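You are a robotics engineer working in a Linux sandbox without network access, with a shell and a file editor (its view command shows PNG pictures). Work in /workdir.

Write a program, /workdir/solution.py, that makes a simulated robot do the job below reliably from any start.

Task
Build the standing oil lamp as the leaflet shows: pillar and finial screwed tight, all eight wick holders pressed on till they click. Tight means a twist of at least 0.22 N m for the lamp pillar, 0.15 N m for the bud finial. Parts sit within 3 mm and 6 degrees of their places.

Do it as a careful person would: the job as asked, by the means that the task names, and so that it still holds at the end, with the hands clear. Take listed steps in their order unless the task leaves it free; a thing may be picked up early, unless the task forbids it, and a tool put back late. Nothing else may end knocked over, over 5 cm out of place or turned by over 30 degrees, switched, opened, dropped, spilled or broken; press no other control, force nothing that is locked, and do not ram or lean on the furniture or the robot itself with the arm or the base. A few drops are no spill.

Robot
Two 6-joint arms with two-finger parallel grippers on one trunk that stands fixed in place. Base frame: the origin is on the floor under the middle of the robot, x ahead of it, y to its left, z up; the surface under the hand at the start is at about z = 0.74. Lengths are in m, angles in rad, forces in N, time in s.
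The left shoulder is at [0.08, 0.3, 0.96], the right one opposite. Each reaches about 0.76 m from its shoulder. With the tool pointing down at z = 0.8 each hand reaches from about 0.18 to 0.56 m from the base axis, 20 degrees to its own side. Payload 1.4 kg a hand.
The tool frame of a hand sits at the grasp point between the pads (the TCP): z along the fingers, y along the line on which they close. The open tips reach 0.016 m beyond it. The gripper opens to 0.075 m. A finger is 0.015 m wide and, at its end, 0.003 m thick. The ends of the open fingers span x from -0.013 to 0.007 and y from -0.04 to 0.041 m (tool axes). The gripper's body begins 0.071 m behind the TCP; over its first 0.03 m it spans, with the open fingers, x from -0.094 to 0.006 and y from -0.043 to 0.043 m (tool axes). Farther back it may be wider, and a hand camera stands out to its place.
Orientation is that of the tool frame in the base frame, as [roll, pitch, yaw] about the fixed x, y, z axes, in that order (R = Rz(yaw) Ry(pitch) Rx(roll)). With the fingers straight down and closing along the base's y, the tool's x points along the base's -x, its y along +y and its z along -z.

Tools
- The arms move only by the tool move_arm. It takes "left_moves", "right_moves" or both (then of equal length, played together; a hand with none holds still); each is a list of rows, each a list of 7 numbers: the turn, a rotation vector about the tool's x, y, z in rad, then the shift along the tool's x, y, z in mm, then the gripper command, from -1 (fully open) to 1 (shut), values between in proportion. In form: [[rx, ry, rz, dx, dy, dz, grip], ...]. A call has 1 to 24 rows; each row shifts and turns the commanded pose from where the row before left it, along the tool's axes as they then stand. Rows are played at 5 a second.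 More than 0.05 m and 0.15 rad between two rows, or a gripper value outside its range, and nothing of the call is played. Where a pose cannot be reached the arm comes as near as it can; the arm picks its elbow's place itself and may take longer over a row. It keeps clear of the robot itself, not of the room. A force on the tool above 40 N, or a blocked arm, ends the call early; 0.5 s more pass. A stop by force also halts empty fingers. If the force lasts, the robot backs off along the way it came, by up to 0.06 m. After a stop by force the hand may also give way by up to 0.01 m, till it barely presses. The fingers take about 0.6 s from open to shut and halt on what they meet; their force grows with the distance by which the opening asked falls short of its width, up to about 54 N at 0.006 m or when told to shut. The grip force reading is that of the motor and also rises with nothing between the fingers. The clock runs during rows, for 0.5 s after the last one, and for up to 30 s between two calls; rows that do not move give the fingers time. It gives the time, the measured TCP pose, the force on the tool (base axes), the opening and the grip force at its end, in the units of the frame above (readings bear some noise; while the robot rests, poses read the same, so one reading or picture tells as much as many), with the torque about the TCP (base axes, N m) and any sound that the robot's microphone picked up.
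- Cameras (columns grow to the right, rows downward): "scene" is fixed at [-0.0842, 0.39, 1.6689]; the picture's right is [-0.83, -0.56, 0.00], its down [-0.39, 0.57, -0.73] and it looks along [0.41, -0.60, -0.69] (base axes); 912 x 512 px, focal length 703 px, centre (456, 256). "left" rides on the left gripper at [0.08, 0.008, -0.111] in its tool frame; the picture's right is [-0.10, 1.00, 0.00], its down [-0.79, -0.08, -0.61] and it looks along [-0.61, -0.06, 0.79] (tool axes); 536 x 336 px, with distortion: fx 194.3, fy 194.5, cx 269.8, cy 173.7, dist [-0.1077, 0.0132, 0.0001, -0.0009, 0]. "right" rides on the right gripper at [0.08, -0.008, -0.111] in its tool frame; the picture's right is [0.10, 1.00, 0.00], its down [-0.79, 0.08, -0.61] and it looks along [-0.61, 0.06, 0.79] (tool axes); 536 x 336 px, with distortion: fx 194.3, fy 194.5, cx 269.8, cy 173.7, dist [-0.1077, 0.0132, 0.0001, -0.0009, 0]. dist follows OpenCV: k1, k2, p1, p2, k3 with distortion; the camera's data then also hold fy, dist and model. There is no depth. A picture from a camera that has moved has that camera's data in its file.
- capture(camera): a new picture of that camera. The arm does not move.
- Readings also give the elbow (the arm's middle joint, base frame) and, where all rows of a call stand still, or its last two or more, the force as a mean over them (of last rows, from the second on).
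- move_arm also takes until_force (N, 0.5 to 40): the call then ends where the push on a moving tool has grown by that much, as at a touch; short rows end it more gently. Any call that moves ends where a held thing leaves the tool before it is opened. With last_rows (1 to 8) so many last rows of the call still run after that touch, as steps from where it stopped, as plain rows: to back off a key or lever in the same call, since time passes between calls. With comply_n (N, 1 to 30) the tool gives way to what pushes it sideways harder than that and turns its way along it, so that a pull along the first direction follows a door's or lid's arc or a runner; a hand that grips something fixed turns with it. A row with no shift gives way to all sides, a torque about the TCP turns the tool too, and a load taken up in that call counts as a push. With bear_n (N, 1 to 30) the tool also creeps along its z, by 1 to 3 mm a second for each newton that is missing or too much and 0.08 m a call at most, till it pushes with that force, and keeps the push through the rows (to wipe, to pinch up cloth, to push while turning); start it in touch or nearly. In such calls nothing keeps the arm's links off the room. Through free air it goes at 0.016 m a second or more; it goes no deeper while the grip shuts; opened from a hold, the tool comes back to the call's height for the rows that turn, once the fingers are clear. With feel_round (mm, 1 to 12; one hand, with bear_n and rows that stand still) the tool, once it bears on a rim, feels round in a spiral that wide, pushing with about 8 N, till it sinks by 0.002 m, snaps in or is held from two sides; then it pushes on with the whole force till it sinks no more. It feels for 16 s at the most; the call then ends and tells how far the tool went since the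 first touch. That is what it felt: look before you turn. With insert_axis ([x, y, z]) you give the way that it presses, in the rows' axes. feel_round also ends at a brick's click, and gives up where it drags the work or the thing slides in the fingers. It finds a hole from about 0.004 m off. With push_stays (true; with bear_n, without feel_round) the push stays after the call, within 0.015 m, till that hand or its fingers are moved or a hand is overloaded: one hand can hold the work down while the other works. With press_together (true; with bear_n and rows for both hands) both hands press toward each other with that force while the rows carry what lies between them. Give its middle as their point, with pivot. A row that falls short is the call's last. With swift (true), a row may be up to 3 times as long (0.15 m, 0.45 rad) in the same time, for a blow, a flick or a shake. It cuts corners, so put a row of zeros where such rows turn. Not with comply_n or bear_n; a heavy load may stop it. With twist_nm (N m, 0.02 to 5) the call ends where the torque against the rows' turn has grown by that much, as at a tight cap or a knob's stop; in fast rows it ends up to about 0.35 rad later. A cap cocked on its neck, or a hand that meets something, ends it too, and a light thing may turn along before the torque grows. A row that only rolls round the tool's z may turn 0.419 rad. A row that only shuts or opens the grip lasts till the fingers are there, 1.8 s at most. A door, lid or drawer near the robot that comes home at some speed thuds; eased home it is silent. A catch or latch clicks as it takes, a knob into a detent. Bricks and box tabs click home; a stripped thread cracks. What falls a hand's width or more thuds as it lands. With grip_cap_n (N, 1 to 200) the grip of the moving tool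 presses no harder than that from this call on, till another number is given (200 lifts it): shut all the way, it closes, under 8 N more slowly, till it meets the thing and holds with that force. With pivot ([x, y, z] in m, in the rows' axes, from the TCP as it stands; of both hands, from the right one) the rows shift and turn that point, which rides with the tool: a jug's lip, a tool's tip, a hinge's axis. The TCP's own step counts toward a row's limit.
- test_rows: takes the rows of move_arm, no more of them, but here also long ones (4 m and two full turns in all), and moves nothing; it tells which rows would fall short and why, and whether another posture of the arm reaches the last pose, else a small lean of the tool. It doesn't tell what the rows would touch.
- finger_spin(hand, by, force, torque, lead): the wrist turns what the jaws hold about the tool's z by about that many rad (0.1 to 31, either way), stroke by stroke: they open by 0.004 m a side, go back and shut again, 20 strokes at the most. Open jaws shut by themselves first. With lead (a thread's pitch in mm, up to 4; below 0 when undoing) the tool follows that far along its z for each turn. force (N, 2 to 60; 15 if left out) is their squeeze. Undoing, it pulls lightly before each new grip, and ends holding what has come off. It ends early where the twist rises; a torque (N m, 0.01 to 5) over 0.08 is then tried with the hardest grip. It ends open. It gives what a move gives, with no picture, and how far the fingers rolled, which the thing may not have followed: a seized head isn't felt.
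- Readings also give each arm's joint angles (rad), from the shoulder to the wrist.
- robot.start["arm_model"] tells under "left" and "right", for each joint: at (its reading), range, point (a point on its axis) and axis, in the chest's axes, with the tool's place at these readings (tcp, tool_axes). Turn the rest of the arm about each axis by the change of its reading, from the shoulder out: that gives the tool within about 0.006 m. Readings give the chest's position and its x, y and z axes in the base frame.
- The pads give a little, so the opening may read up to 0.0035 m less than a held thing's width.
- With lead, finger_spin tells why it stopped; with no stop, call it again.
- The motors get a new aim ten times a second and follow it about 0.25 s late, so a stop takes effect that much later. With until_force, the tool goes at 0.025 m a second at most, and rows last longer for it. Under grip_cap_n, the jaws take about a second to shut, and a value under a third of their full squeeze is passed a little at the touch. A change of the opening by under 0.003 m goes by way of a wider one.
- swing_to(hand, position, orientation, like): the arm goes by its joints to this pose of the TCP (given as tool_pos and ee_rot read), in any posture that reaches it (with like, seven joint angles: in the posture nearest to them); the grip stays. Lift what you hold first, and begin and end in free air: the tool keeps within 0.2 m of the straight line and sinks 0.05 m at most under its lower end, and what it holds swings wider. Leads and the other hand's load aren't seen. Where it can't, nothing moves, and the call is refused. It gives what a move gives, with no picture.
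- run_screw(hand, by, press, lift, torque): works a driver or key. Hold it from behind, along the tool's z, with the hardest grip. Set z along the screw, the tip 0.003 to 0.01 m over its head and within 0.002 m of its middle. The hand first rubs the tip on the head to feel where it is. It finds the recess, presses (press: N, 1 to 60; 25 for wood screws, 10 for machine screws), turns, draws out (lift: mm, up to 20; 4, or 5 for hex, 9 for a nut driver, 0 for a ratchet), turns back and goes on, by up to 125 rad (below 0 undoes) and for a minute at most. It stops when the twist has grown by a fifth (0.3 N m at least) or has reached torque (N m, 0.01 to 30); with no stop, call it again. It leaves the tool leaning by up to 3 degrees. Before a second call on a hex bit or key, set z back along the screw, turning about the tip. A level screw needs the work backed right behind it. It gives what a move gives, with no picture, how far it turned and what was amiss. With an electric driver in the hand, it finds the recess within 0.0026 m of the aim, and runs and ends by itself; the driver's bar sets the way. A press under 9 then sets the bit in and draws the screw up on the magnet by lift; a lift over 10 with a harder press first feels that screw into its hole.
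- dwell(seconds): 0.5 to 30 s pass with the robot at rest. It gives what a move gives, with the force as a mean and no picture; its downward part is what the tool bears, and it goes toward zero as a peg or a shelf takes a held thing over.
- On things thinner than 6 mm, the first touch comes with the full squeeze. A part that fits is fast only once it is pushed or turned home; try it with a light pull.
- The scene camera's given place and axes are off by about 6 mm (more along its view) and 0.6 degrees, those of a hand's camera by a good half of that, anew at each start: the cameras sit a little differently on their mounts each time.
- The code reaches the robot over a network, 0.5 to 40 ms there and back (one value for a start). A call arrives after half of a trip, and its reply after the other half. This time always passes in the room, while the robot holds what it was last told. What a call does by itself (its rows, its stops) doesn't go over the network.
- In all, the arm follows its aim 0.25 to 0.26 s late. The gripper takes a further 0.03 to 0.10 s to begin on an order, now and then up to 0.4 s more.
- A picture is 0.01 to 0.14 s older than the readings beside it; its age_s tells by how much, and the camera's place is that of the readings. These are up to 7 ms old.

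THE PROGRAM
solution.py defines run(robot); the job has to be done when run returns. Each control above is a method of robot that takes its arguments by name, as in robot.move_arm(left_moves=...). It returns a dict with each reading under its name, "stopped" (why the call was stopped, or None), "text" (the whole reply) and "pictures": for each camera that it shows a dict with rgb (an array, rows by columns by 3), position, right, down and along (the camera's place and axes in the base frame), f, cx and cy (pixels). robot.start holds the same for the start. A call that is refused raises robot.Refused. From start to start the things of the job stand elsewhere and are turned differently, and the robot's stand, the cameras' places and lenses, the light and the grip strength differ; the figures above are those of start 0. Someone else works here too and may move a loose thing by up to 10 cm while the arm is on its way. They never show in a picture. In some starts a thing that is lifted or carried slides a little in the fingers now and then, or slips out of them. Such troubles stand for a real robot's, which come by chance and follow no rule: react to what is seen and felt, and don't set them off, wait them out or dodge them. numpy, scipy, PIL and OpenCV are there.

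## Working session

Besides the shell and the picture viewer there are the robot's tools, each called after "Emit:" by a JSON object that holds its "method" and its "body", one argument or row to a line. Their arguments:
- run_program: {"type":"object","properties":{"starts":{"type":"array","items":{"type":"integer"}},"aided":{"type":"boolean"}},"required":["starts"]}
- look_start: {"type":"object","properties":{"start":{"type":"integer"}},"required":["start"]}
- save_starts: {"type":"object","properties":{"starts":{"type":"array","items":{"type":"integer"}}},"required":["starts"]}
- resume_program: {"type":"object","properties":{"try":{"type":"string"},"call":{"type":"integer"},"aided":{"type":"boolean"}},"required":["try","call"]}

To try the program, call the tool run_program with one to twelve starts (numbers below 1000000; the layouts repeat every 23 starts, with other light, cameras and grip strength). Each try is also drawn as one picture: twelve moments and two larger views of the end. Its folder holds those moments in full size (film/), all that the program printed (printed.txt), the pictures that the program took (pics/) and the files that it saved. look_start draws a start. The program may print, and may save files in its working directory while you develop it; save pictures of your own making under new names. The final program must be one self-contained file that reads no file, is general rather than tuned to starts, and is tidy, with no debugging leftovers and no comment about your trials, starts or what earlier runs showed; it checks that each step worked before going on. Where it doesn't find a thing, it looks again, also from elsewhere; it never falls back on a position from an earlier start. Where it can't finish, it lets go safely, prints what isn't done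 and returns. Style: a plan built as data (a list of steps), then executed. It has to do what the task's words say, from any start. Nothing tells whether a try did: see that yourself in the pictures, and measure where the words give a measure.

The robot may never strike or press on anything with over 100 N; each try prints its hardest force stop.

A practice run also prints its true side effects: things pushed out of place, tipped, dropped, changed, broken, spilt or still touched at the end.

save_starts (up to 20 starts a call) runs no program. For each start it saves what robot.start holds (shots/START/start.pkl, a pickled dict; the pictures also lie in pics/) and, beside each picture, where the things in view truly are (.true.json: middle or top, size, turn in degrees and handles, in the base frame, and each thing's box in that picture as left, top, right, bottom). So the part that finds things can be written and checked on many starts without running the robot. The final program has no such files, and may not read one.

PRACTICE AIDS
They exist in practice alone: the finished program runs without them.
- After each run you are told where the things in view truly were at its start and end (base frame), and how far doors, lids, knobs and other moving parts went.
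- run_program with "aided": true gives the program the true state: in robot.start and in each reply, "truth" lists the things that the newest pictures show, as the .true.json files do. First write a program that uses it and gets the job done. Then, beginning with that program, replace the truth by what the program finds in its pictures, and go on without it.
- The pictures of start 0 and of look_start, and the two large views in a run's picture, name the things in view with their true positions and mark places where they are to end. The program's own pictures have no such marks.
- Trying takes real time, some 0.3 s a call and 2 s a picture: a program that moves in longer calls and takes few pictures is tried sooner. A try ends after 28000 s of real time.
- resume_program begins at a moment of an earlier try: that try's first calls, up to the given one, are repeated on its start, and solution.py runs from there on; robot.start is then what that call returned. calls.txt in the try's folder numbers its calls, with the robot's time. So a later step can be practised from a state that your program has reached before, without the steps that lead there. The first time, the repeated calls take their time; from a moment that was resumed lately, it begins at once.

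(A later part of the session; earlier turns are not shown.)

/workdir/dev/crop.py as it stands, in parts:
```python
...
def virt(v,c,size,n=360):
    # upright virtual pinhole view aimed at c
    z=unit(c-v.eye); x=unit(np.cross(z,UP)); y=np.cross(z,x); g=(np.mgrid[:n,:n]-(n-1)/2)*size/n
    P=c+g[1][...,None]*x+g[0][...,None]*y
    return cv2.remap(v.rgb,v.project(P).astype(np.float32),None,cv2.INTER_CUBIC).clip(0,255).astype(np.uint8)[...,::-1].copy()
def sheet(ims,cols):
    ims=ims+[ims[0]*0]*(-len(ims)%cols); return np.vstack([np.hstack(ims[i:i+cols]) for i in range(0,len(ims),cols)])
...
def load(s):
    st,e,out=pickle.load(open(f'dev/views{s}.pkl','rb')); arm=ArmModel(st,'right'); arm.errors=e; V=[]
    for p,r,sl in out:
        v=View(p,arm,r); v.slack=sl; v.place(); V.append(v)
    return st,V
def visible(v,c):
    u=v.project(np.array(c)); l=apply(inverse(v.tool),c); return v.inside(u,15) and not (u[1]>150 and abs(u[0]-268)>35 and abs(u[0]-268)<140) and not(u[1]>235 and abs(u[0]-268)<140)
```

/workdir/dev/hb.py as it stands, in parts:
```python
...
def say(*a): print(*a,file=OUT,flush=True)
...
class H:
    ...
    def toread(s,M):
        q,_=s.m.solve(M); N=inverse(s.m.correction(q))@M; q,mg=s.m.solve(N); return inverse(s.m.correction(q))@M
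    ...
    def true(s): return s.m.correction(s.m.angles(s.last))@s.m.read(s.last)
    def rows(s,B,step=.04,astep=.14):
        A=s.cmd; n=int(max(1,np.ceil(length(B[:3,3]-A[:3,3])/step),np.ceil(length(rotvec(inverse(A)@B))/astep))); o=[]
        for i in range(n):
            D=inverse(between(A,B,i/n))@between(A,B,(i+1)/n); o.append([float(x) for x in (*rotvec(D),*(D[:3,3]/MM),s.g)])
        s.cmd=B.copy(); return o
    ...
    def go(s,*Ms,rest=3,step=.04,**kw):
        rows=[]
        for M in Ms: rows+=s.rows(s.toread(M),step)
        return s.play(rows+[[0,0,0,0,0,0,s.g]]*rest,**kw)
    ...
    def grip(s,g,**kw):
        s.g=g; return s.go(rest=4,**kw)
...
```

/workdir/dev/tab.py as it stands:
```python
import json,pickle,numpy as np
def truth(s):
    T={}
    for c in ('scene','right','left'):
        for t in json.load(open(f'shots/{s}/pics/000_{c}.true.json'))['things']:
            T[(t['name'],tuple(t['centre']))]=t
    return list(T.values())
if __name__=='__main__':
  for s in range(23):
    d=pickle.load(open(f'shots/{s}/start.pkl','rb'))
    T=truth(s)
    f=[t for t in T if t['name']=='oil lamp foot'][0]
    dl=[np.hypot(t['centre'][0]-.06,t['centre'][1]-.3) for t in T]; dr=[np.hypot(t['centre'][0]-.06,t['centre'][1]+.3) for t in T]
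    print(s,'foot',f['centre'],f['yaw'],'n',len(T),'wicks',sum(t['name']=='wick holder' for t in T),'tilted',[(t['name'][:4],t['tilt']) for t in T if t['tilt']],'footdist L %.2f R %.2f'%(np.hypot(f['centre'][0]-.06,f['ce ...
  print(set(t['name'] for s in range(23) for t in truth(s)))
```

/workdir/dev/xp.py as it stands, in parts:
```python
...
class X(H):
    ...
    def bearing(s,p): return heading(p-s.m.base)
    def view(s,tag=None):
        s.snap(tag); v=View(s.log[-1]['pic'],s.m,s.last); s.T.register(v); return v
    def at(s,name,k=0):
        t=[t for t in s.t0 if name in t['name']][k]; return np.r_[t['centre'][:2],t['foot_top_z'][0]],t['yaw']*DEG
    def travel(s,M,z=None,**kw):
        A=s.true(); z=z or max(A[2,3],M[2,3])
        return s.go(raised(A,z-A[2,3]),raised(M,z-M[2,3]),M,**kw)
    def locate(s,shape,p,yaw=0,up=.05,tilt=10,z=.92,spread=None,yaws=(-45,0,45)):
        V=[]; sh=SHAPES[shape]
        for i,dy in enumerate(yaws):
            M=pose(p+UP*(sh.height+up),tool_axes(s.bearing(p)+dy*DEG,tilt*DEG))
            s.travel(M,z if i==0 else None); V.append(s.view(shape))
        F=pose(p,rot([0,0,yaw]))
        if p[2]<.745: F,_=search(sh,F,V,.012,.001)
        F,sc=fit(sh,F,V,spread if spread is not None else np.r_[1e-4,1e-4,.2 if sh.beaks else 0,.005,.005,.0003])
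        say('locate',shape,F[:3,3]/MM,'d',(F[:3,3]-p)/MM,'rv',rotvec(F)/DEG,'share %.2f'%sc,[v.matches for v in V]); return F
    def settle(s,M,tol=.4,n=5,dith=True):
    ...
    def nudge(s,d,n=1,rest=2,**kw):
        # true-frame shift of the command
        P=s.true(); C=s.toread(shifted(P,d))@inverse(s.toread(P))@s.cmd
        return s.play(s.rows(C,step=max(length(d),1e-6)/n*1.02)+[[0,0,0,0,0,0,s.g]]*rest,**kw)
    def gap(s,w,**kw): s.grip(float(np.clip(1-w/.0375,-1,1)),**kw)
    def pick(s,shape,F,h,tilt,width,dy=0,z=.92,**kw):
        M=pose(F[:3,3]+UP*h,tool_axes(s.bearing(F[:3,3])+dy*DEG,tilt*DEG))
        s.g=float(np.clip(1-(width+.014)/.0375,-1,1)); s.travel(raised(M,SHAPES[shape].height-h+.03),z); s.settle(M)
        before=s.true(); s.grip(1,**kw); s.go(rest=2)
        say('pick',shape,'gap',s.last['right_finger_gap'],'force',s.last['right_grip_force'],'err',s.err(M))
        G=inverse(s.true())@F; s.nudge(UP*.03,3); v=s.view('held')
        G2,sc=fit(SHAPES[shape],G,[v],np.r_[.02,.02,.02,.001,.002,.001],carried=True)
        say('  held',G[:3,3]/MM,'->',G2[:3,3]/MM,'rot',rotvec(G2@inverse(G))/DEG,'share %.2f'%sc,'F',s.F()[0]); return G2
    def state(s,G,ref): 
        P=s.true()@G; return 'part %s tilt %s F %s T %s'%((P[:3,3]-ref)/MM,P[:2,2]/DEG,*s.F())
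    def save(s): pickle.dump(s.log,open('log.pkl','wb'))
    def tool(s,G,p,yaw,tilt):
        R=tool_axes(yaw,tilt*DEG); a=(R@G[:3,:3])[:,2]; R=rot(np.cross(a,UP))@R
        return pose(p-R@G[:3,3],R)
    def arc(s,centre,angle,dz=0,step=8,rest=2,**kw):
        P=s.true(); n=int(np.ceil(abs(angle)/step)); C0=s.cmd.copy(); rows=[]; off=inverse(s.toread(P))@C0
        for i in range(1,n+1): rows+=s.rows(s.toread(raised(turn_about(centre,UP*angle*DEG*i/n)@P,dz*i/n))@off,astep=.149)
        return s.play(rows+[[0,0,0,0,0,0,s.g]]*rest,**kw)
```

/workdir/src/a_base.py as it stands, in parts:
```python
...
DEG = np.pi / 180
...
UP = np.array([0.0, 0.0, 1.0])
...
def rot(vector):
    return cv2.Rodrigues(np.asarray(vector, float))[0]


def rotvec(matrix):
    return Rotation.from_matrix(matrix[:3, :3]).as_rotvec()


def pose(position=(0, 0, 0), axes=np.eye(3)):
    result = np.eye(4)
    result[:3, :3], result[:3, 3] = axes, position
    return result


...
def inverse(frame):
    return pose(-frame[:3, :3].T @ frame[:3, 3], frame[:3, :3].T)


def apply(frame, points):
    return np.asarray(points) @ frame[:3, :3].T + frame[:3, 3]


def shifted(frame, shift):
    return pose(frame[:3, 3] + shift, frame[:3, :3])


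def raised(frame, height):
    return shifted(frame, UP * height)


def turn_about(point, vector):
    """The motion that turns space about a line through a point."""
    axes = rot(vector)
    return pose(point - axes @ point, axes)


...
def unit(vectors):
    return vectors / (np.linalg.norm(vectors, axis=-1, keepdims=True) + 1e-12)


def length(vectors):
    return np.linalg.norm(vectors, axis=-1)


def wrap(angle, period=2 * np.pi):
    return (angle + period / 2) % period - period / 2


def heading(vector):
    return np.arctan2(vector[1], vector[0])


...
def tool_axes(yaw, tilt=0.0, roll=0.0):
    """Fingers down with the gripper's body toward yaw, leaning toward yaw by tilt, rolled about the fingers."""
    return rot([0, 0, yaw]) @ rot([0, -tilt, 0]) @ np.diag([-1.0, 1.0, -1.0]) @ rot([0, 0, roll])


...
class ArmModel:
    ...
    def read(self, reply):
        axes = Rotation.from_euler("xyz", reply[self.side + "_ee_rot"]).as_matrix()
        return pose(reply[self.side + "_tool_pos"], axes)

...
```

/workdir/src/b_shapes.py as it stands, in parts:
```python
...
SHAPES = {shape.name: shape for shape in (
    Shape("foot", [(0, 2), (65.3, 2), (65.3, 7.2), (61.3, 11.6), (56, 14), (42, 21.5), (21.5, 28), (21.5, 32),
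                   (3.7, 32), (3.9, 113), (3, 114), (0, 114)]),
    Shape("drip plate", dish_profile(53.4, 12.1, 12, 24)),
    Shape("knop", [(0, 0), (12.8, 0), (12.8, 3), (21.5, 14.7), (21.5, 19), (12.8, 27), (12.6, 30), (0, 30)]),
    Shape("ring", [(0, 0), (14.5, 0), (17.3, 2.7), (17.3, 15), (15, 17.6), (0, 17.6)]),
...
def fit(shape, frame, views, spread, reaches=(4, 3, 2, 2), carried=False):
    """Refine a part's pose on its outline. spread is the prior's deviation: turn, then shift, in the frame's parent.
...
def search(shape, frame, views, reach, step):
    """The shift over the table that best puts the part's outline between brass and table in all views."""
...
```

```bash
cd /workdir; grep -v settle runs/009_start0/out.txt | cut -c1-170 | head -120
```

```text
locate pillar [ 332.93 -573.08  740.19] d [ 1.93 -0.08  0.19] rv [-0.  0. -0.] share 0.87 [124, 132, 153]
pick pillar gap 0.0053 force 53.8 err [-1.46  0.86 -1.39  0.27 -0.1  -0.03]
  held [25.19  0.07 74.49] -> [22.85  0.28 74.66] rot [ 0.24 -0.46 -0.07] share 0.74 F [ 0.2 -0.4 -4.4]
hover part [-0.05 -0.34  4.07] tilt [0.03 0.01] F [ 1.6 -0.1 -0.4] T [-0.03  0.09  0.03]
down part [-0.74 -0.4   0.36] tilt [0.03 0.  ] F [ 0.5 -0.4 -1.8] T [-0.05  0.02  0.02]
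down part [-0.15  0.85 -1.9 ] tilt [-0.03 -0.1 ] F [ 0.8 -0.4 -0.3] T [0.   0.04 0.02]
down part [-0.01  1.1  -3.77] tilt [-0.06 -0.33] F [ 0.3 -0.1 -0.9] T [0.   0.03 0.  ]
down part [-0.46  1.28 -5.6 ] tilt [ 0.03 -0.26] F [-1.   0.2  2.6] T [-0.16 -0.23  0.01]
0 turn part [ 1.07 -0.98 -6.12] tilt [-0.32  0.17] F [-2.9  0.8  2.3] T [-0.26 -0.24  0.09] yaw -6.8
0 turn part [ 0.39 -3.49 -6.2 ] tilt [-0.26  0.54] F [-1.7  0.9  1.7] T [-0.17  0.29  0.06] yaw -56.7
    [([0.44, -0.35, 0.797], -81.0, 0), ([0.44, -0.35, 0.913], -19.0, 0)]
0 grip part [-2.16  0.27 -5.3 ] tilt [0.39 0.  ] F [ 1.9 -0.2  9.1] T [-0.25 -0.03 -0.07]
1 turn part [-1.12 -0.53 -5.5 ] tilt [ 0.32 -0.13] F [-1.9  1.7  8.8] T [-0.32 -0.21  0.06] yaw -6.3
1 turn part [-0.32 -1.99 -5.35] tilt [-0.13  0.11] F [-2.6  1.4  5.1] T [-0.26  0.32  0.08] yaw -56.3
    [([0.44, -0.35, 0.797], -81.0, 0), ([0.44, -0.35, 0.912], -114.0, 0)]
1 grip part [-3.04 -0.19 -6.47] tilt [0.21 0.14] F [ 1.7 -0.7  8.7] T [-0.22  0.09 -0.02]
2 turn part [-2.53  0.68 -6.85] tilt [0.59 0.07] F [-0.7  0.5  6. ] T [-0.14 -0.23  0.07] yaw -6.3
2 turn part [-1.28 -0.09 -6.61] tilt [0.22 0.06] F [-2.4  0.4  4.7] T [-0.04  0.2   0.09] yaw -55.9
    [([0.44, -0.35, 0.797], -81.0, 0), ([0.44, -0.35, 0.912], 150.0, 0)]
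2 grip part [-3.65 -1.19 -6.57] tilt [0.64 0.06] F [0.6 0.2 8.7] T [-0.29 -0.11 -0.02]
3 turn part [-3.06 -0.04 -7.15] tilt [0.58 0.05] F [-0.7  0.3 10.2] T [-0.18 -0.1   0.09] yaw -6.2
3 turn part [-1.85 -0.04 -6.87] tilt [ 0.4  -0.04] F [-0.2  0.4  9.6] T [-0.05  0.21  0.06] yaw -55.7
    [([0.44, -0.35, 0.797], -81.0, 0), ([0.44, -0.35, 0.912], 52.0, 0)]
3 grip part [-3.12  0.41 -6.11] tilt [0.48 0.07] F [2.4 0.  7.8] T [-0.31 -0.05  0.01]
4 turn part [-2.17 -0.07 -6.49] tilt [0.35 0.04] F [-2.5  0.2  5. ] T [-0.22 -0.22  0.06] yaw -6.7
4 turn part [-1.42 -0.58 -6.76] tilt [ 0.37 -0.01] F [-2.9  1.4  2.7] T [-0.03  0.14  0.08] yaw -56.1
    [([0.44, -0.35, 0.797], -81.0, 0), ([0.44, -0.35, 0.911], -44.0, 0)]
4 grip part [-2.82 -0.54 -7.72] tilt [0.44 0.04] F [1.3 0.1 8.2] T [-0.27 -0.03 -0.06]
5 turn part [-1.81 -0.95 -7.78] tilt [0.25 0.14] F [-1.6  0.2  8.2] T [-0.24 -0.17  0.03] yaw -6.3
5 turn part [-0.87 -1.25 -8.17] tilt [ 0.08 -0.  ] F [-2.6  1.7  5.9] T [-0.13  0.3   0.09] yaw -55.8
    [([0.44, -0.35, 0.797], -81.0, 0), ([0.44, -0.35, 0.911], -136.0, 0)]
5 grip part [-2.56 -0.41 -6.62] tilt [ 0.57 -0.14] F [1.1 1.2 8.7] T [-0.37 -0.16 -0.04]
6 turn part [-1.5  -0.31 -7.08] tilt [0.24 0.1 ] F [-1.9  0.9  6.8] T [-0.26 -0.24  0.12] yaw -6.2
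6 turn part [-0.6  -1.51 -7.18] tilt [0.02 0.07] F [0.  1.5 6.4] T [-0.11  0.25  0.06] yaw -55.9
    [([0.44, -0.35, 0.797], -81.0, 0), ([0.44, -0.35, 0.911], 129.0, 0)]
6 grip part [-3.46 -0.04 -7.7 ] tilt [0.35 0.26] F [ 0.8 -1.3  8.6] T [-0.16  0.05 -0.02]
7 turn part [-3.    0.72 -7.92] tilt [0.48 0.12] F [-1.3  0.5  9.6] T [-0.23 -0.25  0.06] yaw -6.7
7 turn part [-1.68  0.17 -7.83] tilt [ 0.26 -0.14] F [-3.   1.3  6.4] T [-0.03  0.25  0.08] yaw -56.3
    [([0.44, -0.35, 0.797], -81.0, 0), ([0.44, -0.35, 0.91], 32.0, 0)]
7 grip part [-3.6   0.1  -9.16] tilt [0.63 0.33] F [ 1.8 -0.4  7.4] T [-0.24 -0.11 -0.04]
8 turn part [-3.29  0.26 -9.3 ] tilt [0.76 0.06] F [-1.8  0.4  6.6] T [-0.19 -0.23  0.06] yaw -6.2
8 turn part [-2.2   0.55 -9.37] tilt [ 0.89 -0.35] F [-3.7  0.9  4.8] T [0.03 0.11 0.07] yaw -55.9
    [([0.44, -0.35, 0.797], -81.0, 0), ([0.44, -0.35, 0.91], -64.0, 0)]
8 grip part [-3.91  0.19 -9.96] tilt [0.63 0.05] F [-0.3 -1.7  4.3] T [-0.16 -0.16  0.01]
9 turn part [ -4.13  -0.06 -10.15] tilt [0.93 0.  ] F [-0.2  0.   7. ] T [-0.22 -0.15  0.05] yaw -6.5
9 turn part [ -2.29   0.63 -10.25] tilt [ 0.72 -0.57] F [-2.3  1.3  4.2] T [-0.04  0.18  0.07] yaw -55.9
    [([0.44, -0.35, 0.797], -81.0, 0), ([0.44, -0.35, 0.91], -159.0, 0)]
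9 grip part [ -4.67  -0.64 -10.55] tilt [0.96 0.1 ] F [ 0.7 -0.2  4.7] T [-0.32 -0.22 -0.02]
10 turn part [ -4.56   1.37 -11.25] tilt [1.07 0.19] F [-0.4  0.5  9.1] T [-0.15 -0.1   0.05] yaw -6.3
10 turn part [ -2.6    1.99 -10.96] tilt [ 0.9  -0.35] F [-4.6  0.5  4. ] T [-0.04 -0.11  0.07] yaw -55.9
    [([0.44, -0.35, 0.797], -81.0, 0), ([0.44, -0.35, 0.909], 108.0, 0)]
10 grip part [-2.74  0.75 -9.59] tilt [0.41 0.15] F [ 1.1 -1.1  9.9] T [-0.16 -0.06  0.02]
11 turn part [-2.21  0.87 -9.78] tilt [0.38 0.2 ] F [-0.7  0.6 12.6] T [-0.07 -0.1   0.07] yaw -6.6
11 turn part [-1.52  0.16 -9.91] tilt [ 0.61 -0.2 ] F [-3.3  0.5  7. ] T [0.05 0.2  0.08] yaw -56.1
    [([0.44, -0.35, 0.797], -81.0, 0), ([0.44, -0.35, 0.909], 11.0, 0)]
11 grip part [ -3.2   -0.79 -11.25] tilt [0.66 0.21] F [1.  0.6 6.3] T [-0.35 -0.06 -0.03]
12 turn part [ -2.36  -0.06 -11.42] tilt [0.49 0.18] F [-0.5  0.5  6.6] T [-0.22 -0.22  0.1 ] yaw -6.6
12 turn part [ -1.34   0.36 -11.47] tilt [0.47 0.04] F [-3.4  0.1  4. ] T [0.06 0.21 0.05] yaw -56.2
    [([0.44, -0.35, 0.797], -81.0, 0), ([0.44, -0.35, 0.909], -84.0, 0)]
12 grip part [-2.69  0.15 -9.59] tilt [0.36 0.12] F [-1.  -0.1  9. ] T [-0.3  -0.08 -0.02]
13 turn part [-2.43 -0.27 -9.84] tilt [ 0.42 -0.15] F [-3.   0.3  9.3] T [-0.36 -0.18  0.09] yaw -6.2
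13 turn part [-0.93 -0.35 -9.82] tilt [0.24 0.01] F [ 1.3  0.3 11.5] T [-0.04  0.29  0.07] yaw -55.9
    [([0.44, -0.35, 0.797], -81.0, 0), ([0.44, -0.35, 0.908], -179.0, 0)]
13 grip part [ -3.12  -1.32 -10.65] tilt [0.64 0.06] F [1.5 0.4 6.2] T [-0.35 -0.07 -0.06]
14 turn part [ -2.45  -0.57 -11.06] tilt [0.67 0.16] F [0.8 0.9 4.2] T [-0.23 -0.17  0.06] yaw -6.5
14 turn part [ -1.36  -0.43 -11.27] tilt [ 0.46 -0.14] F [-3.6  0.6  1.5] T [-0.13  0.14  0.13] yaw -55.9
    [([0.44, -0.35, 0.797], -81.0, 0), ([0.44, -0.35, 0.908], 89.0, 0)]
14 grip part [ -3.    -0.43 -10.8 ] tilt [0.43 0.04] F [ 0.2 -0.1  8.9] T [-0.19 -0.04 -0.02]
15 turn part [ -1.42  -0.37 -11.28] tilt [0.22 0.01] F [-4.8  1.9  5.5] T [-0.26 -0.22  0.12] yaw -5.9
15 turn part [  0.35  -2.38 -10.98] tilt [0.13 0.41] F [-4.4  1.   5.3] T [-0.09  0.09  0.11] yaw -55.8
    [([0.44, -0.35, 0.797], -81.0, 0), ([0.44, -0.35, 0.908], 86.0, 0)]
15 grip part [-2.38  0.53 -9.55] tilt [0.51 0.02] F [ 0.4 -0.5  4.7] T [-0.29 -0.33 -0.03]
16 turn part [-0.51 -0.89 -9.87] tilt [0.25 0.18] F [1.2 0.7 7.3] T [-0.2   0.    0.12] yaw -5.8
16 turn part [ 0.91 -3.32 -9.79] tilt [0.17 0.35] F [-2.8  1.   2.2] T [-0.06  0.09  0.12] yaw -56.0
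    [([0.44, -0.35, 0.797], -81.0, 0), ([0.44, -0.35, 0.908], 86.0, 0)]
16 grip part [ -3.77  -1.47 -11.97] tilt [0.75 0.28] F [ 1.7 -0.4  6.1] T [-0.24 -0.07 -0.01]
17 turn part [ -0.92  -0.97 -12.62] tilt [0.05 0.06] F [-3.2  2.   6.8] T [-0.23 -0.17  0.15] yaw -5.8
17 turn part [  0.41  -2.93 -12.14] tilt [0.03 0.28] F [-0.8  1.4  2.7] T [-0.18  0.21  0.12] yaw -56.2
    [([0.44, -0.35, 0.797], -81.0, 0), ([0.44, -0.35, 0.908], 86.0, 0)]
17 grip part [ -2.27   0.48 -10.3 ] tilt [ 0.37 -0.06] F [0.7 0.2 9.3] T [-0.43 -0.14  0.  ]
18 turn part [ -0.68  -0.19 -10.49] tilt [0.33 0.01] F [-5.5  1.5  5.7] T [-0.28 -0.21  0.14] yaw -5.7
18 turn part [  0.41  -2.93 -10.51] tilt [0.27 0.1 ] F [-3.2  0.8  6. ] T [-0.08  0.09  0.08] yaw -55.9
    [([0.44, -0.351, 0.797], -81.0, 0), ([0.44, -0.351, 0.908], 86.0, 0)]
18 grip part [-1.94 -0.04 -8.93] tilt [ 0.49 -0.13] F [-2.2  1.3  3.6] T [-0.27 -0.31  0.  ]
19 turn part [ 0.01 -1.22 -8.71] tilt [0.48 0.13] F [0.6 0.4 4.5] T [-0.16 -0.03  0.12] yaw -6.0
19 turn part [ 1.15 -3.58 -8.8 ] tilt [0.2  0.29] F [-3.3  0.8  3.2] T [-0.07  0.18  0.07] yaw -56.3
    [([0.44, -0.351, 0.797], -81.0, 0), ([0.44, -0.351, 0.908], 85.0, 0)]
19 grip part [ -2.67   0.01 -10.15] tilt [ 0.18 -0.01] F [1.1 0.4 8.5] T [-0.26 -0.01 -0.04]
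20 turn part [ -1.17  -0.52 -10.64] tilt [0.45 0.  ] F [-0.6  1.1  8.4] T [-0.3  -0.16  0.18] yaw -5.7
20 turn part [  0.86  -2.72 -10.67] tilt [0.08 0.3 ] F [-3.7  1.1  5.4] T [-0.08  0.12  0.1 ] yaw -55.9
    [([0.44, -0.351, 0.797], -81.0, 0), ([0.44, -0.351, 0.908], 85.0, 0)]
20 grip part [ -2.73  -1.09 -11.59] tilt [0.3 0.2] F [2.6 0.4 4.5] T [-0.28  0.03 -0.02]
21 turn part [ -0.9   -0.57 -11.87] tilt [0.36 0.13] F [0.4 1.3 3.3] T [-0.18 -0.12  0.12] yaw -6.2
21 turn part [  0.38  -2.27 -12.23] tilt [0.35 0.24] F [-3.5  0.5  0.8] T [0.   0.11 0.11] yaw -56.2
    [([0.44, -0.351, 0.797], -81.0, 0), ([0.44, -0.351, 0.908], 85.0, 0)]
21 grip part [ -3.1    0.22 -10.5 ] tilt [ 0.74 -0.07] F [-0.4  0.2 10.7] T [-0.4  -0.13 -0.01]
22 turn part [ -0.98   0.21 -11.21] tilt [0.46 0.05] F [-5.4  0.4  7.5] T [-0.23 -0.2   0.15] yaw -6.2
22 turn part [  0.47  -2.17 -11.02] tilt [0.38 0.03] F [-3.4  1.   6.4] T [-0.1   0.06  0.06] yaw -55.7
    [([0.44, -0.351, 0.797], -81.0, 0), ([0.44, -0.351, 0.908], 85.0, 0)]
22 grip part [-1.31  0.3  -9.92] tilt [0.12 0.07] F [1.7 0.4 5.1] T [-0.28  0.02 -0.01]
23 turn part [ -0.09  -0.64 -10.01] tilt [0.39 0.3 ] F [-0.1  0.1  1. ] T [-0.13  0.    0.11] yaw -5.9
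23 turn part [  1.69  -3.02 -10.31] tilt [0.29 0.35] F [-4.  -0.4  2.9] T [-0.04  0.01  0.09] yaw -56.2
    [([0.44, -0.351, 0.797], -81.0, 0), ([0.44, -0.351, 0.908], 84.0, 0)]
23 grip part [ -3.55  -1.   -13.45] tilt [0.66 0.21] F [3.5 0.5 4.5] T [-0.3  -0.06 -0.06]
24 turn part [ -1.04  -0.09 -13.71] tilt [0.42 0.12] F [-2.6  0.3  1. ] T [-0.2  -0.12  0.16] yaw -6.1
24 turn part [  0.51  -1.33 -13.87] tilt [0.58 0.07] F [-3.8  1.   1.2] T [-0.06  0.03  0.07] yaw -55.9
    [([0.44, -0.351, 0.797], -81.0, 0), ([0.44, -0.351, 0.908], 84.0, 0)]
24 grip part [ -3.87  -0.89 -13.24] tilt [0.66 0.22] F [ 1.6 -0.9  6.5] T [-0.22 -0.02 -0.04]
25 turn part [ -2.65   0.24 -13.73] tilt [0.61 0.19] F [0.6 0.2 6.5] T [-0.17  0.02  0.14] yaw -6.1
25 turn part [ -0.29  -0.58 -14.02] tilt [0.79 0.04] F [-5.  -0.3  3.2] T [ 0.04 -0.03  0.06] yaw -56.1
    [([0.44, -0.351, 0.797], -81.0, 0), ([0.44, -0.351, 0.908], 84.0, 0)]
25 grip part [ -3.8   -0.56 -11.58] tilt [0.82 0.19] F [1.8 0.3 8.1] T [-0.27 -0.05 -0.08]
```

```bash
cd /workdir; cat > dev/pins.py <<'EOF'
import sys; sys.path.insert(0,'dev'); sys.path.insert(0,'src')
from crop import *
from b_shapes import *
ims=[]
for s in (0,8):
    st,V=load(s)
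    for name,key in (('five','five-beaked dish'),('three','three-beaked dish')):
        t=[t for t in st['truth'] if name in t['name']][0]; c=np.r_[t['centre'][:2],.74]; sh=SHAPES[key]
        W=sorted([v for v in V if visible(v,c)],key=lambda v:length(v.eye-c))[:6]
        F=pose(c,rot([0,0,(t['yaw']+270)*DEG])); F,_=search(sh,F,W,.012,.001)
        F,sc=fit(sh,F,W,np.r_[1e-4,1e-4,.2,.005,.005,.0003],reaches=(4,3,2,2,2)); print(s,name,F[:3,3],sc,[round(length(v.eye-c),3) for v in W])
        for v in W[:3]:
            p=apply(F,sh.pins[0])*0+F[:3,3]+UP*.008; size=sh.radius*1.75; n=520
            im=virt(v,p,size,n); z=unit(p-v.eye); x=unit(np.cross(z,UP)); y=np.cross(z,x)
            for q in sh.pins:
                for dz in (0,.009):
                    w=apply(F,q)+UP*dz; r=w-v.eye; r=r*(length(p-v.eye)/(r@z))+v.eye-p
                    cv2.circle(im,(int(r@x/size*n+n/2),int(r@y/size*n+n/2)),2,(255,0,0),-1)
            ims.append(im)
cv2.imwrite('view/a.png',sheet(ims[:6],3)); cv2.imwrite('view/b.png',sheet(ims[6:],3))
EOF
python dev/pins.py
```

```text
0 five [ 0.43888701 -0.16728439  0.73967225] 0.46079237004022655 [np.float64(0.172), np.float64(0.23), np.float64(0.242), np.float64(0.251), np.float64(0.253), np.float64(0.261)]
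0 three [ 0.44184647 -0.66566085  0.74018709] 0.44994870813532933 [np.float64(0.262), np.float64(0.283), np.float64(0.287), np.float64(0.36), np.float64(0.41), np.float64(0.417)]
8 five [ 0.48908634 -0.18489303  0.74016639] 0.9019266302451384 [np.float64(0.146), np.float64(0.167), np.float64(0.168), np.float64(0.194), np.float64(0.214), np.float64(0.221)]
8 three [ 0.44814828 -0.67501392  0.7401407 ] 0.808902000248687 [np.float64(0.147), np.float64(0.169), np.float64(0.235), np.float64(0.253), np.float64(0.267), np.float64(0.284)]
```

View /workdir/view/b.png

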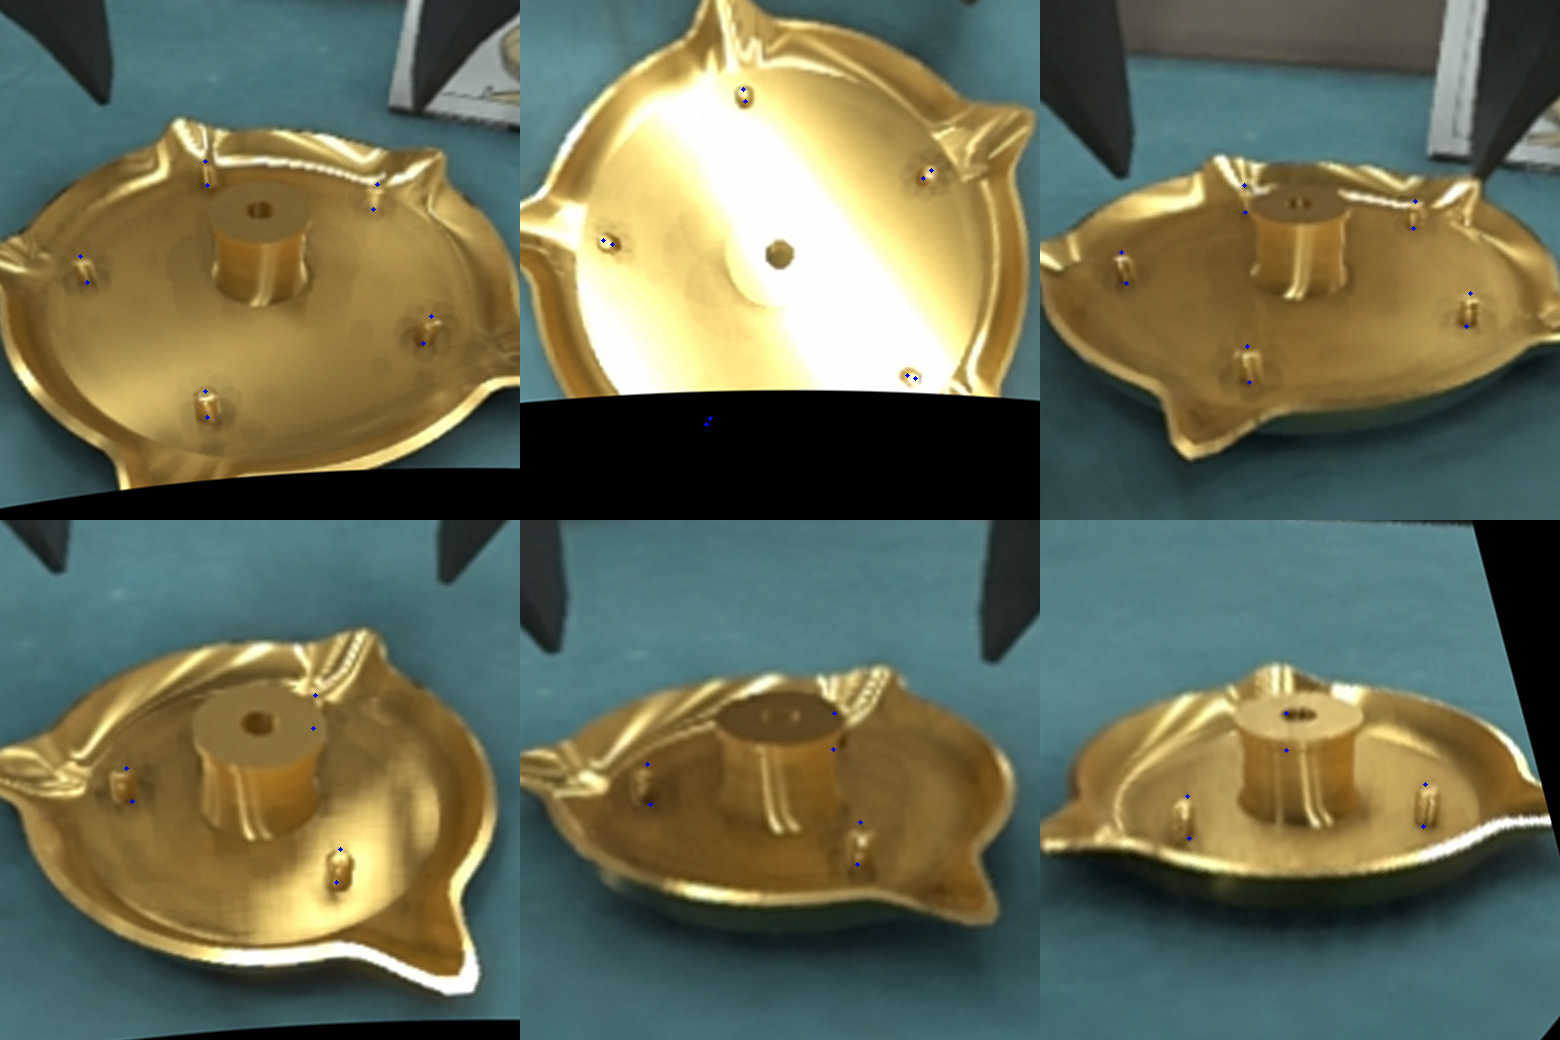

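```bash
cd /workdir; python - <<'EOF'
import sys; sys.path.insert(0,'dev')
from tab import truth
from collections import defaultdict
D=defaultdict(set)
for s in range(23):
    for t in truth(s): D[t['name']].add(tuple(t['size']))
print(dict(D))
s=open('dev/xp.py').read()
s=s.replace("if p[2]<.745: F,_=search(sh,F,V,.012,.001)","if p[2]<.745 or sh.beaks: F=max([search(sh,pose(p,rot([0,0,y*DEG])),V,.014 if p[2]<.745 else .002,.001) for y in (range(0,360//sh.beaks,4) if sh.beaks else [0])],key=lambda r:r[1])[0]")
s=s.replace("off=inverse(s.toread(P))@C0","off=C0@inverse(s.toread(P))").replace("s.rows(s.toread(raised(turn_about(centre,UP*angle*DEG*i/n)@P,dz*i/n))@off,astep=.149)","s.rows(off@s.toread(raised(turn_about(centre,UP*angle*DEG*i/n)@P,dz*i/n)),astep=.149)")
s+='''    def tr(s,*names):
        s.view('truth'); return [(t['name'][:8],t['centre'],t['yaw'],t['tilt']) for t in s.truth if any(n in t['name'] for n in names) and t['centre'][2]>.775]
'''
open('dev/xp.py','w').write(s)
EOF
tail -4 runs/009_start0/calls.txt
cat > solution.py <<'EOF'
import sys; sys.path.insert(0,'/workdir/dev')
from xp import *
def run(robot):
    h=X(robot)
    try:
        f=np.array([.4418,-.3515,.7405]); b=h.bearing(f); h.g=.4
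        h.go(raised(h.true(),.05)); h.gap(.05)
        R=tool_axes(b+25*DEG,40*DEG); M=pose(f+UP*.1425-R[:,2]*.009,R)
        h.go(shifted(M,-R[:,2]*.05+UP*.03),shifted(M,-R[:,2]*.05)); h.settle(M); h.grip(1); say('gap',h.last['right_finger_gap'],h.F(),h.tr('pillar','foot'))
        for i in range(12):
            h.arc(f,-4); say('turn',i,'yaw %.1f'%(heading(-h.true()[:3,0])/DEG),*h.F(),h.tr('pillar','foot'))
        h.gap(.05); h.nudge(-h.true()[:3,2]*.05,3); h.nudge(UP*.07,3); say(h.tr('pillar','foot'))
        def stack(shape,name,hh,w,seat,tilt):
            F=h.locate(shape,h.at(name)[0],z=.985,tilt=25,up=.04); G=h.pick(shape,F,hh,tilt,w,z=.86)
            tip=f+UP*.232
            h.travel(h.tool(G,tip+UP*.008,b,tilt)); h.settle(h.tool(G,tip+UP*.004,b,tilt)); h.view('hover')
            for k in range(int((.236-seat)/.01)+1):
                h.nudge(-UP*.01,3); say('down',h.state(G,f+UP*seat))
            P=h.true()@G; h.gap(w+.012); h.nudge(UP*(.25-seat-hh+.02),5); say(h.tr(name,'foot')); return P
        P=stack('five-beaked dish','five',.022,.022,.144,25)
        sh=SHAPES['five-beaked dish']; V=[]
        for dy in (-40,40,0):
            h.go(pose(f+UP*.255,tool_axes(b+dy*DEG,20*DEG))); V.append(h.view('dish'))
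        D,sc=fit(sh,pose(f+UP*.144,rot([0,0,heading(P[:3,0])])),V,np.r_[.01,.01,.1,.002,.002,.001]); say('dish',D[:3,3]-f,rotvec(D)/DEG,heading(P[:3,0])/DEG,sc)
        pins=sorted([apply(D,p) for p in sh.pins],key=lambda p:p[0])
        for k,pin in ((2,pins[0]),(5,pins[1])):
            F=h.locate('wick holder',h.at('wick holder',k+1)[0],z=.99,tilt=15,up=.04); G=h.pick('wick holder',F,.021,20,.014,z=.86)
            yaw=b+np.clip(wrap(heading(f-pin)-b),-30*DEG,30*DEG)
            h.travel(h.tool(G,pin+UP*.02,yaw,20),.99)
            for o in [(2.5,0),(0,2.5),(-1.5,0),(0,-1.5),(0,0)] if k==2 else [(0,0)]:
                h.settle(h.tool(G,pin+np.r_[o,11]*MM,yaw,20)); say(o,'before',h.state(G,pin)); h.view('hover')
                h.nudge(-UP*.010,6); say(o,'  after',h.state(G,pin))
                if o!=(0,0): h.nudge(UP*.014,4)
            for i in range(8):
                h.nudge(-UP*.002,2); say('press',h.state(G,pin),[k for k in h.last if 'sound' in k or 'click' in k], h.last.get('sound'))
                if 'click' in h.last['text']: say(h.last['text'][-400:]); break
            h.nudge(UP*.004,2); h.gap(.022); h.nudge(UP*.09,4); say(h.tr('five','wick'))
    finally: h.save()
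EOF
```

```text
{'oil lamp foot': {(0.13, 0.13, 0.114)}, 'drip plate': {(0.106, 0.106, 0.024)}, 'pot-shaped knop': {(0.043, 0.043, 0.03)}, 'ribbed ring': {(0.035, 0.035, 0.018)}, 'five-beaked oil dish': {(0.145, 0.139, 0.024)}, 'lamp baluster': {(0.032, 0.032, 0.032)}, 'three-beaked oil dish': {(0.101, 0.103, 0.022)}, 'lamp pillar': {(0.034, 0.034, 0.128)}, 'bud finial': {(0.027, 0.027, 0.048)}, 'wick holder': {(0.014, 0.014, 0.031)}}
593 1016.1 s move_arm
594 1017.6 s move_arm
595 1018.8 s move_arm
596 1020.3 s move_arm
```

Emit:
{"method": "resume_program", "body": {
  "try": "009_start0",
  "call": 596,
  "aided": true
}}

```text
start 0: the program ran to its end; ended at 1323 s after 203 calls; force stops 0; side effects: none; picture: runs/010_start0/film.png
truly, at the start (base frame, m): oil lamp foot middle [0.44, -0.35, 0.797], turned -81.0 degrees; drip plate middle [0.45, -0.505, 0.752], turned -90.0 degrees; pot-shaped knop middle [0.313, -0.215, 0.755], turned 178.0 degrees; ribbed ring middle [0.422, -0.014, 0.749], turned -72.0 degrees; five-beaked oil dish middle [0.428, -0.17, 0.752], turned -90.0 degrees; lamp baluster middle [0.548, -0.113, 0.756], turned -40.0 degrees; three-beaked oil dish middle [0.45, -0.67, 0.751], turned 86.0 degrees; lamp pillar middle [0.331, -0.573, 0.804], turned -10.0 degrees; bud finial middle [0.31, -0.681, 0.764], turned 163.0 degrees; wick holder middle [0.219, -0.263, 0.755], turned -85.0 degrees; wick holder middle [0.218, -0.563, 0.755], turned 172.0 degrees; wick holder middle [0.228, -0.158, 0.755], turned 114.0 degrees; wick holder middle [0.278, -0.638, 0.755], turned 111.0 degrees; wick holder middle [0.523, -0.165, 0.755], turned -111.0 degrees; wick holder middle [0.264, -0.117, 0.755], turned -75.0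 degrees; wick holder middle [0.311, -0.167, 0.755], turned -170.0 degrees
truly, at the end (base frame, m): oil lamp foot middle [0.441, -0.35, 0.797], turned -81.0 degrees; drip plate middle [0.441, -0.35, 0.784], turned -70.0 degrees; pot-shaped knop middle [0.44, -0.35, 0.811], turned 152.0 degrees; ribbed ring middle [0.44, -0.35, 0.835], turned -118.0 degrees; five-beaked oil dish middle [0.436, -0.347, 0.896], turned -124.0 degrees; lamp baluster middle [0.548, -0.113, 0.756], turned -40.0 degrees; three-beaked oil dish middle [0.45, -0.67, 0.751], turned 86.0 degrees; lamp pillar middle [0.441, -0.35, 0.908], turned 53.0 degrees; bud finial middle [0.31, -0.681, 0.764], turned 163.0 degrees; wick holder middle [0.219, -0.263, 0.755], turned -85.0 degrees; wick holder middle [0.218, -0.563, 0.755], turned 172.0 degrees; wick holder middle [0.228, -0.158, 0.755], turned 114.0 degrees; wick holder middle [0.405, -0.338, 0.904], turned 148.0 degrees; wick holder middle [0.523, -0.165, 0.755], turned -111.0 degrees; wick holder middle [0.264, -0.117, 0.755], turned -75.0 degrees; wick holder middle [0.415, -0.384, 0.903], turned -179.0 degrees
```

```bash
cd /workdir; grep -v settle runs/010_start0/out.txt | cut -c1-230
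```

```text
gap 0.033 (array([-1.4, -0.3,  0.8]), array([0.03, 0.02, 0.01])) [('oil lamp', [0.44, -0.351, 0.797], -81.0, 0), ('lamp pil', [0.44, -0.351, 0.908], 84.0, 0)]
turn 0 yaw 14.7 [-0.4 -2.3  4.6] [-0.07 -0.13  0.21] [('oil lamp', [0.44, -0.351, 0.797], -81.0, 0), ('lamp pil', [0.44, -0.351, 0.908], 82.0, 0)]
turn 1 yaw 10.7 [-0.4 -0.7  3. ] [-0.12 -0.01  0.19] [('oil lamp', [0.44, -0.351, 0.797], -81.0, 0), ('lamp pil', [0.44, -0.351, 0.908], 78.0, 0)]
turn 2 yaw 6.9 [ 0.7 -1.3  3.8] [0.04 0.03 0.32] [('oil lamp', [0.44, -0.351, 0.797], -81.0, 0), ('lamp pil', [0.44, -0.351, 0.908], 74.0, 0)]
turn 3 yaw 2.9 [ 1.1 -1.7  1.9] [ 0.09 -0.02  0.31] [('oil lamp', [0.44, -0.351, 0.797], -81.0, 0), ('lamp pil', [0.44, -0.351, 0.908], 70.0, 0)]
turn 4 yaw -0.9 [ 1.7 -3.1  2. ] [0.21 0.01 0.43] [('oil lamp', [0.44, -0.351, 0.797], -81.0, 0), ('lamp pil', [0.44, -0.351, 0.908], 66.0, 0)]
turn 5 yaw -3.9 [ 1.4 -3.2  2.7] [0.16 0.03 0.48] [('oil lamp', [0.44, -0.351, 0.797], -81.0, 0), ('lamp pil', [0.44, -0.351, 0.908], 63.0, 0)]
turn 6 yaw -7.4 [ 1.2 -2.9 -0.4] [0.17 0.06 0.6 ] [('oil lamp', [0.44, -0.351, 0.797], -81.0, 0), ('lamp pil', [0.44, -0.35, 0.908], 60.0, 0)]
turn 7 yaw -11.0 [-0.3 -1.7 -0.6] [ 0.06 -0.05  0.65] [('oil lamp', [0.44, -0.35, 0.797], -81.0, 0), ('lamp pil', [0.44, -0.35, 0.908], 57.0, 0)]
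turn 8 yaw -14.6 [-2.2 -1.4  0.8] [-0.1   0.02  0.54] [('oil lamp', [0.44, -0.35, 0.797], -81.0, 0), ('lamp pil', [0.44, -0.35, 0.908], 57.0, 0)]
turn 9 yaw -19.0 [-1.5 -2.6 -0.2] [-0.06  0.03  0.42] [('oil lamp', [0.44, -0.35, 0.797], -81.0, 0), ('lamp pil', [0.44, -0.35, 0.908], 57.0, 0)]
turn 10 yaw -22.3 [-1.3 -1.7  0. ] [-0.02  0.04  0.62] [('oil lamp', [0.44, -0.35, 0.797], -81.0, 0), ('lamp pil', [0.44, -0.35, 0.908], 55.0, 0)]
turn 11 yaw -25.7 [-1.9 -2.7  0.6] [0.07 0.   0.75] [('oil lamp', [0.44, -0.35, 0.797], -81.0, 0), ('lamp pil', [0.44, -0.35, 0.908], 53.0, 0)]
[('oil lamp', [0.44, -0.35, 0.797], -81.0, 0), ('lamp pil', [0.44, -0.35, 0.908], 53.0, 0)]
locate five-beaked dish [ 438.68 -167.91  739.78] d [10.68  2.09 -0.22] rv [-0.    0.   36.25] share 0.46 [73, 81, 94]
pick five-beaked dish gap 0.0243 force 53.7 err [-1.57 -1.14 -0.2  -0.41  0.53 -0.26]
  held [ 7.3   0.65 20.62] -> [ 8.7   0.63 18.38] rot [0.14 0.33 0.2 ] share 0.84 F [ 0.7 -0.3 -6.3]
down part [-0.5  -0.6  80.39] tilt [ 0.13 -0.02] F [ 4.9 -0.3 -2.8] T [ 0.04  0.06 -0.02]
down part [-0.39  0.23 70.59] tilt [ 0.13 -0.02] F [ 3.  -0.7 -3.5] T [ 0.02  0.04 -0.05]
down part [-0.39 -0.18 60.14] tilt [-0.09  0.03] F [ 4.1 -0.2 -2.7] T [0.02 0.04 0.03]
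down part [-0.38  0.23 52.34] tilt [-0.22 -0.05] F [ 0.9 -1.  -3.1] T [0.01 0.07 0.03]
down part [-0.22  0.55 42.69] tilt [-0.33 -0.02] F [ 0.6 -0.2 -2.9] T [-0.01  0.07  0.02]
down part [-0.06  0.71 32.89] tilt [-0.21  0.04] F [-0.2 -0.2 -2.9] T [0.01 0.04 0.04]
down part [-0.2  0.2 23.1] tilt [-0.09  0.02] F [-0.1 -0.3 -3.8] T [0.01 0.05 0.02]
down part [-0.11  0.3  12.27] tilt [-0.33 -0.02] F [ 0.6 -0.2 -3.4] T [0.   0.05 0.03]
down part [ 0.02 -0.27  3.29] tilt [-0.22 -0.05] F [-1.   0.1 -2.6] T [0.   0.04 0.03]
down part [ 0.12  0.1  -1.34] tilt [-0.62  0.03] F [-3.5  0.3 15. ] T [0.16 0.13 0.04]
[('oil lamp', [0.44, -0.35, 0.797], -81.0, 0), ('five-bea', [0.434, -0.348, 0.896], -117.0, 0)]
dish [-0.    0.    0.14] [0.04 0.86 9.03] 9.343256435467215 0.88869260726287
locate wick holder [ 279.43 -639.28  740.49] d [ 1.43 -1.28  0.49] rv [-0.  0. -0.] share 0.95 [101, 101, 125]
pick wick holder gap 0.0126 force 54.3 err [-0.61 -1.48  1.22 -0.19  0.06 -0.04]
  held [ 8.5   1.38 20.55] -> [ 7.37  0.66 20.27] rot [ 0.29  0.02 -0.09] share 0.65 F [-0.2  0.1 -2.5]
(2.5, 0) before part [ 2.28  0.02 10.68] tilt [ 0.21 -0.04] F [ 1.8 -0.6 -0.6] T [ 0.01 -0.03  0.01]
(2.5, 0)   after part [ 0.02 -0.01  4.09] tilt [0.16 0.11] F [ 0.4 -0.4  4.9] T [0.02 0.03 0.02]
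(0, 2.5) before part [ 0.18  2.55 11.21] tilt [-0.02  0.04] F [ 1.7 -0.2 -0.8] T [ 0.06 -0.02  0.03]
(0, 2.5)   after part [-2.27  1.39  6.18] tilt [ 0.19 -0.04] F [0.1 0.4 9.6] T [-0.01 -0.02  0.02]
(-1.5, 0) before part [-2.53  0.82 10.86] tilt [0.23 0.01] F [ 2.2 -0.6  0.2] T [0.   0.05 0.01]
(-1.5, 0)   after part [-2.73  0.56  5.34] tilt [-0.03 -0.08] F [-0.4  0.2 10.8] T [ 0.01 -0.01  0.  ]
(0, -1.5) before part [-1.26 -1.55 11.31] tilt [-0.03 -0.06] F [-1.   0.4  0. ] T [0.06 0.07 0.  ]
(0, -1.5)   after part [-0.27 -1.96  5.28] tilt [-0.28 -0.04] F [0.7 1.1 9.4] T [0.03 0.04 0.  ]
(0, 0) before part [-0.2   0.21 11.09] tilt [0.15 0.12] F [-1.2 -0.7 -0.1] T [-0.02  0.03  0.05]
(0, 0)   after part [-1.66  0.01  4.81] tilt [0.1  0.03] F [-1.6 -0.9 12.1] T [0.05 0.   0.01]
press part [-1.27 -0.03  3.95] tilt [-0.1   0.15] F [-2.4  0.5 16.9] T [ 0.07 -0.03  0.04] [] None
press part [-0.96 -0.03  3.67] tilt [-0.18  0.13] F [-2.9  0.3 21.4] T [ 0.07 -0.02  0.03] [] None
press part [-0.76  0.1   3.03] tilt [-0.58  0.11] F [-3.9  0.  24.2] T [ 0.12 -0.02  0.02] [] None
press part [-0.55  0.26  1.03] tilt [-0.53  0.21] F [-4.   0.5 24.6] T [ 0.13 -0.04 -0.01] [] None
press part [-0.49 -0.2  -0.08] tilt [-0.43  0.15] F [-3.9  1.1 26. ] T [ 0.1  -0.02  0.  ] [] None
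press part [-0.28 -0.2  -0.77] tilt [-0.43  0.15] F [-5.5  1.2 27.8] T [ 0.12 -0.05 -0.01] [] None
press part [-1.   -0.28 -2.08] tilt [-0.33  0.09] F [-5.4  1.1 31.8] T [ 0.12 -0.03  0.  ] [] None
press part [-0.44  0.07 -3.06] tilt [-0.58  0.11] F [-6.9  0.5 34.2] T [ 0.15  0.01 -0.01] [] None
[('five-bea', [0.435, -0.347, 0.896], -124.0, 0), ('wick hol', [0.404, -0.332, 0.908], 136.0, 26)]
locate wick holder [ 313.93 -167.09  740.34] d [ 2.93 -0.09  0.34] rv [ 0. -0.  0.] share 0.95 [148, 117, 130]
pick wick holder gap 0.0125 force 53.9 err [ 0.86  0.18  0.4  -0.    0.   -0.22]
  held [ 8.11  0.24 19.82] -> [ 7.29  0.58 19.72] rot [ 0.04 -0.13 -0.03] share 0.67 F [ 0.7  0.2 -2.2]
(0, 0) before part [ 1.95 -0.39 12.6 ] tilt [-0.2 -0.1] F [-1.7 -0.5 -0.9] T [-0.06 -0.14  0.01]
(0, 0)   after part [2.04 1.26 9.18] tilt [-0.74 -0.65] F [-4.4 -3.4 15.2] T [ 0.6  -0.76  0.09]
press part [2.61 1.37 8.55] tilt [-0.99 -0.84] F [-5.  -3.5 17.2] T [ 0.72 -0.9   0.08] [] None
press part [3.   1.72 7.91] tilt [-1.38 -0.74] F [-9.9 -4.7 19.7] T [ 0.88 -1.09  0.12] [] None
press part [3.09 1.82 6.79] tilt [-1.34 -0.84] F [-9.5 -6.4 22.2] T [ 0.95 -1.19  0.18] [] None
press part [3.34 1.87 4.83] tilt [-1.4  -0.86] F [-8.6 -5.9 23. ] T [ 0.98 -1.18  0.17] [] None
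press part [3.51 1.79 3.36] tilt [-1.62 -0.93] F [-9.5 -5.4 23.6] T [ 0.99 -1.25  0.13] [] None
press part [3.43 2.16 2.47] tilt [-1.66 -1.16] F [-10.9  -6.3  27.8] T [ 1.19 -1.43  0.14] [] None
press part [2.63 2.58 1.23] tilt [-1.52 -1.23] F [-12.6  -7.2  29.8] T [ 1.19 -1.59  0.2 ] [] None
press part [2.5  2.73 0.62] tilt [-1.51 -1.29] F [-13.2  -6.4  30.2] T [ 1.25 -1.65  0.18] [] None
[('five-bea', [0.436, -0.347, 0.896], -124.0, 0), ('wick hol', [0.405, -0.338, 0.904], 148.0, 54), ('wick hol', [0.415, -0.384, 0.903], -179.0, 0)]
```

```bash
cd /workdir; cat > dev/show.py <<'EOF'
import sys,pickle,cv2,numpy as np
run=sys.argv[1]; L=pickle.load(open(f'runs/{run}/log.pkl','rb'))
if len(sys.argv)==2: print([(i,l['tag']) for i,l in enumerate(L)]); sys.exit()
ims=[]
for i in sys.argv[2:]:
    im=L[int(i)]['pic']['rgb'][20:250,130:410,::-1]; im=cv2.resize(im,None,fx=1.9,fy=1.9,interpolation=cv2.INTER_CUBIC); cv2.putText(im,i,(5,20),0,.6,(255,255,255),2); ims.append(im)
ims+= [ims[0]*0]*(-len(ims)%3)
cv2.imwrite('view/a.png',np.vstack([np.hstack(ims[i:i+3]) for i in range(0,len(ims),3)]))
EOF
python dev/show.py 010_start0; python dev/show.py 010_start0 22 27 28 29 31 32 37 38 15
```

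```text
[(0, 'truth'), (1, 'truth'), (2, 'truth'), (3, 'truth'), (4, 'truth'), (5, 'truth'), (6, 'truth'), (7, 'truth'), (8, 'truth'), (9, 'truth'), (10, 'truth'), (11, 'truth'), (12, 'truth'), (13, 'truth'), (14, 'five-beaked dish'), (15, 'five-beaked dish'), (16, 'five-beaked dish'), (17, 'held'), (18, 'hover'), (19, 'truth'), (20, 'dish'), (21, 'dish'), (22, 'dish'), (23, 'wick holder'), (24, 'wick holder'), (25, 'wick holder'), (26, 'held'), (27, 'hover'), (28, 'hover'), (29, 'hover'), (30, 'hover'), (31, 'hover'), (32, 'truth'), (33, 'wick holder'), (34, 'wick holder'), (35, 'wick holder'), (36, 'held'), (37, 'hover'), (38, 'truth')]
```

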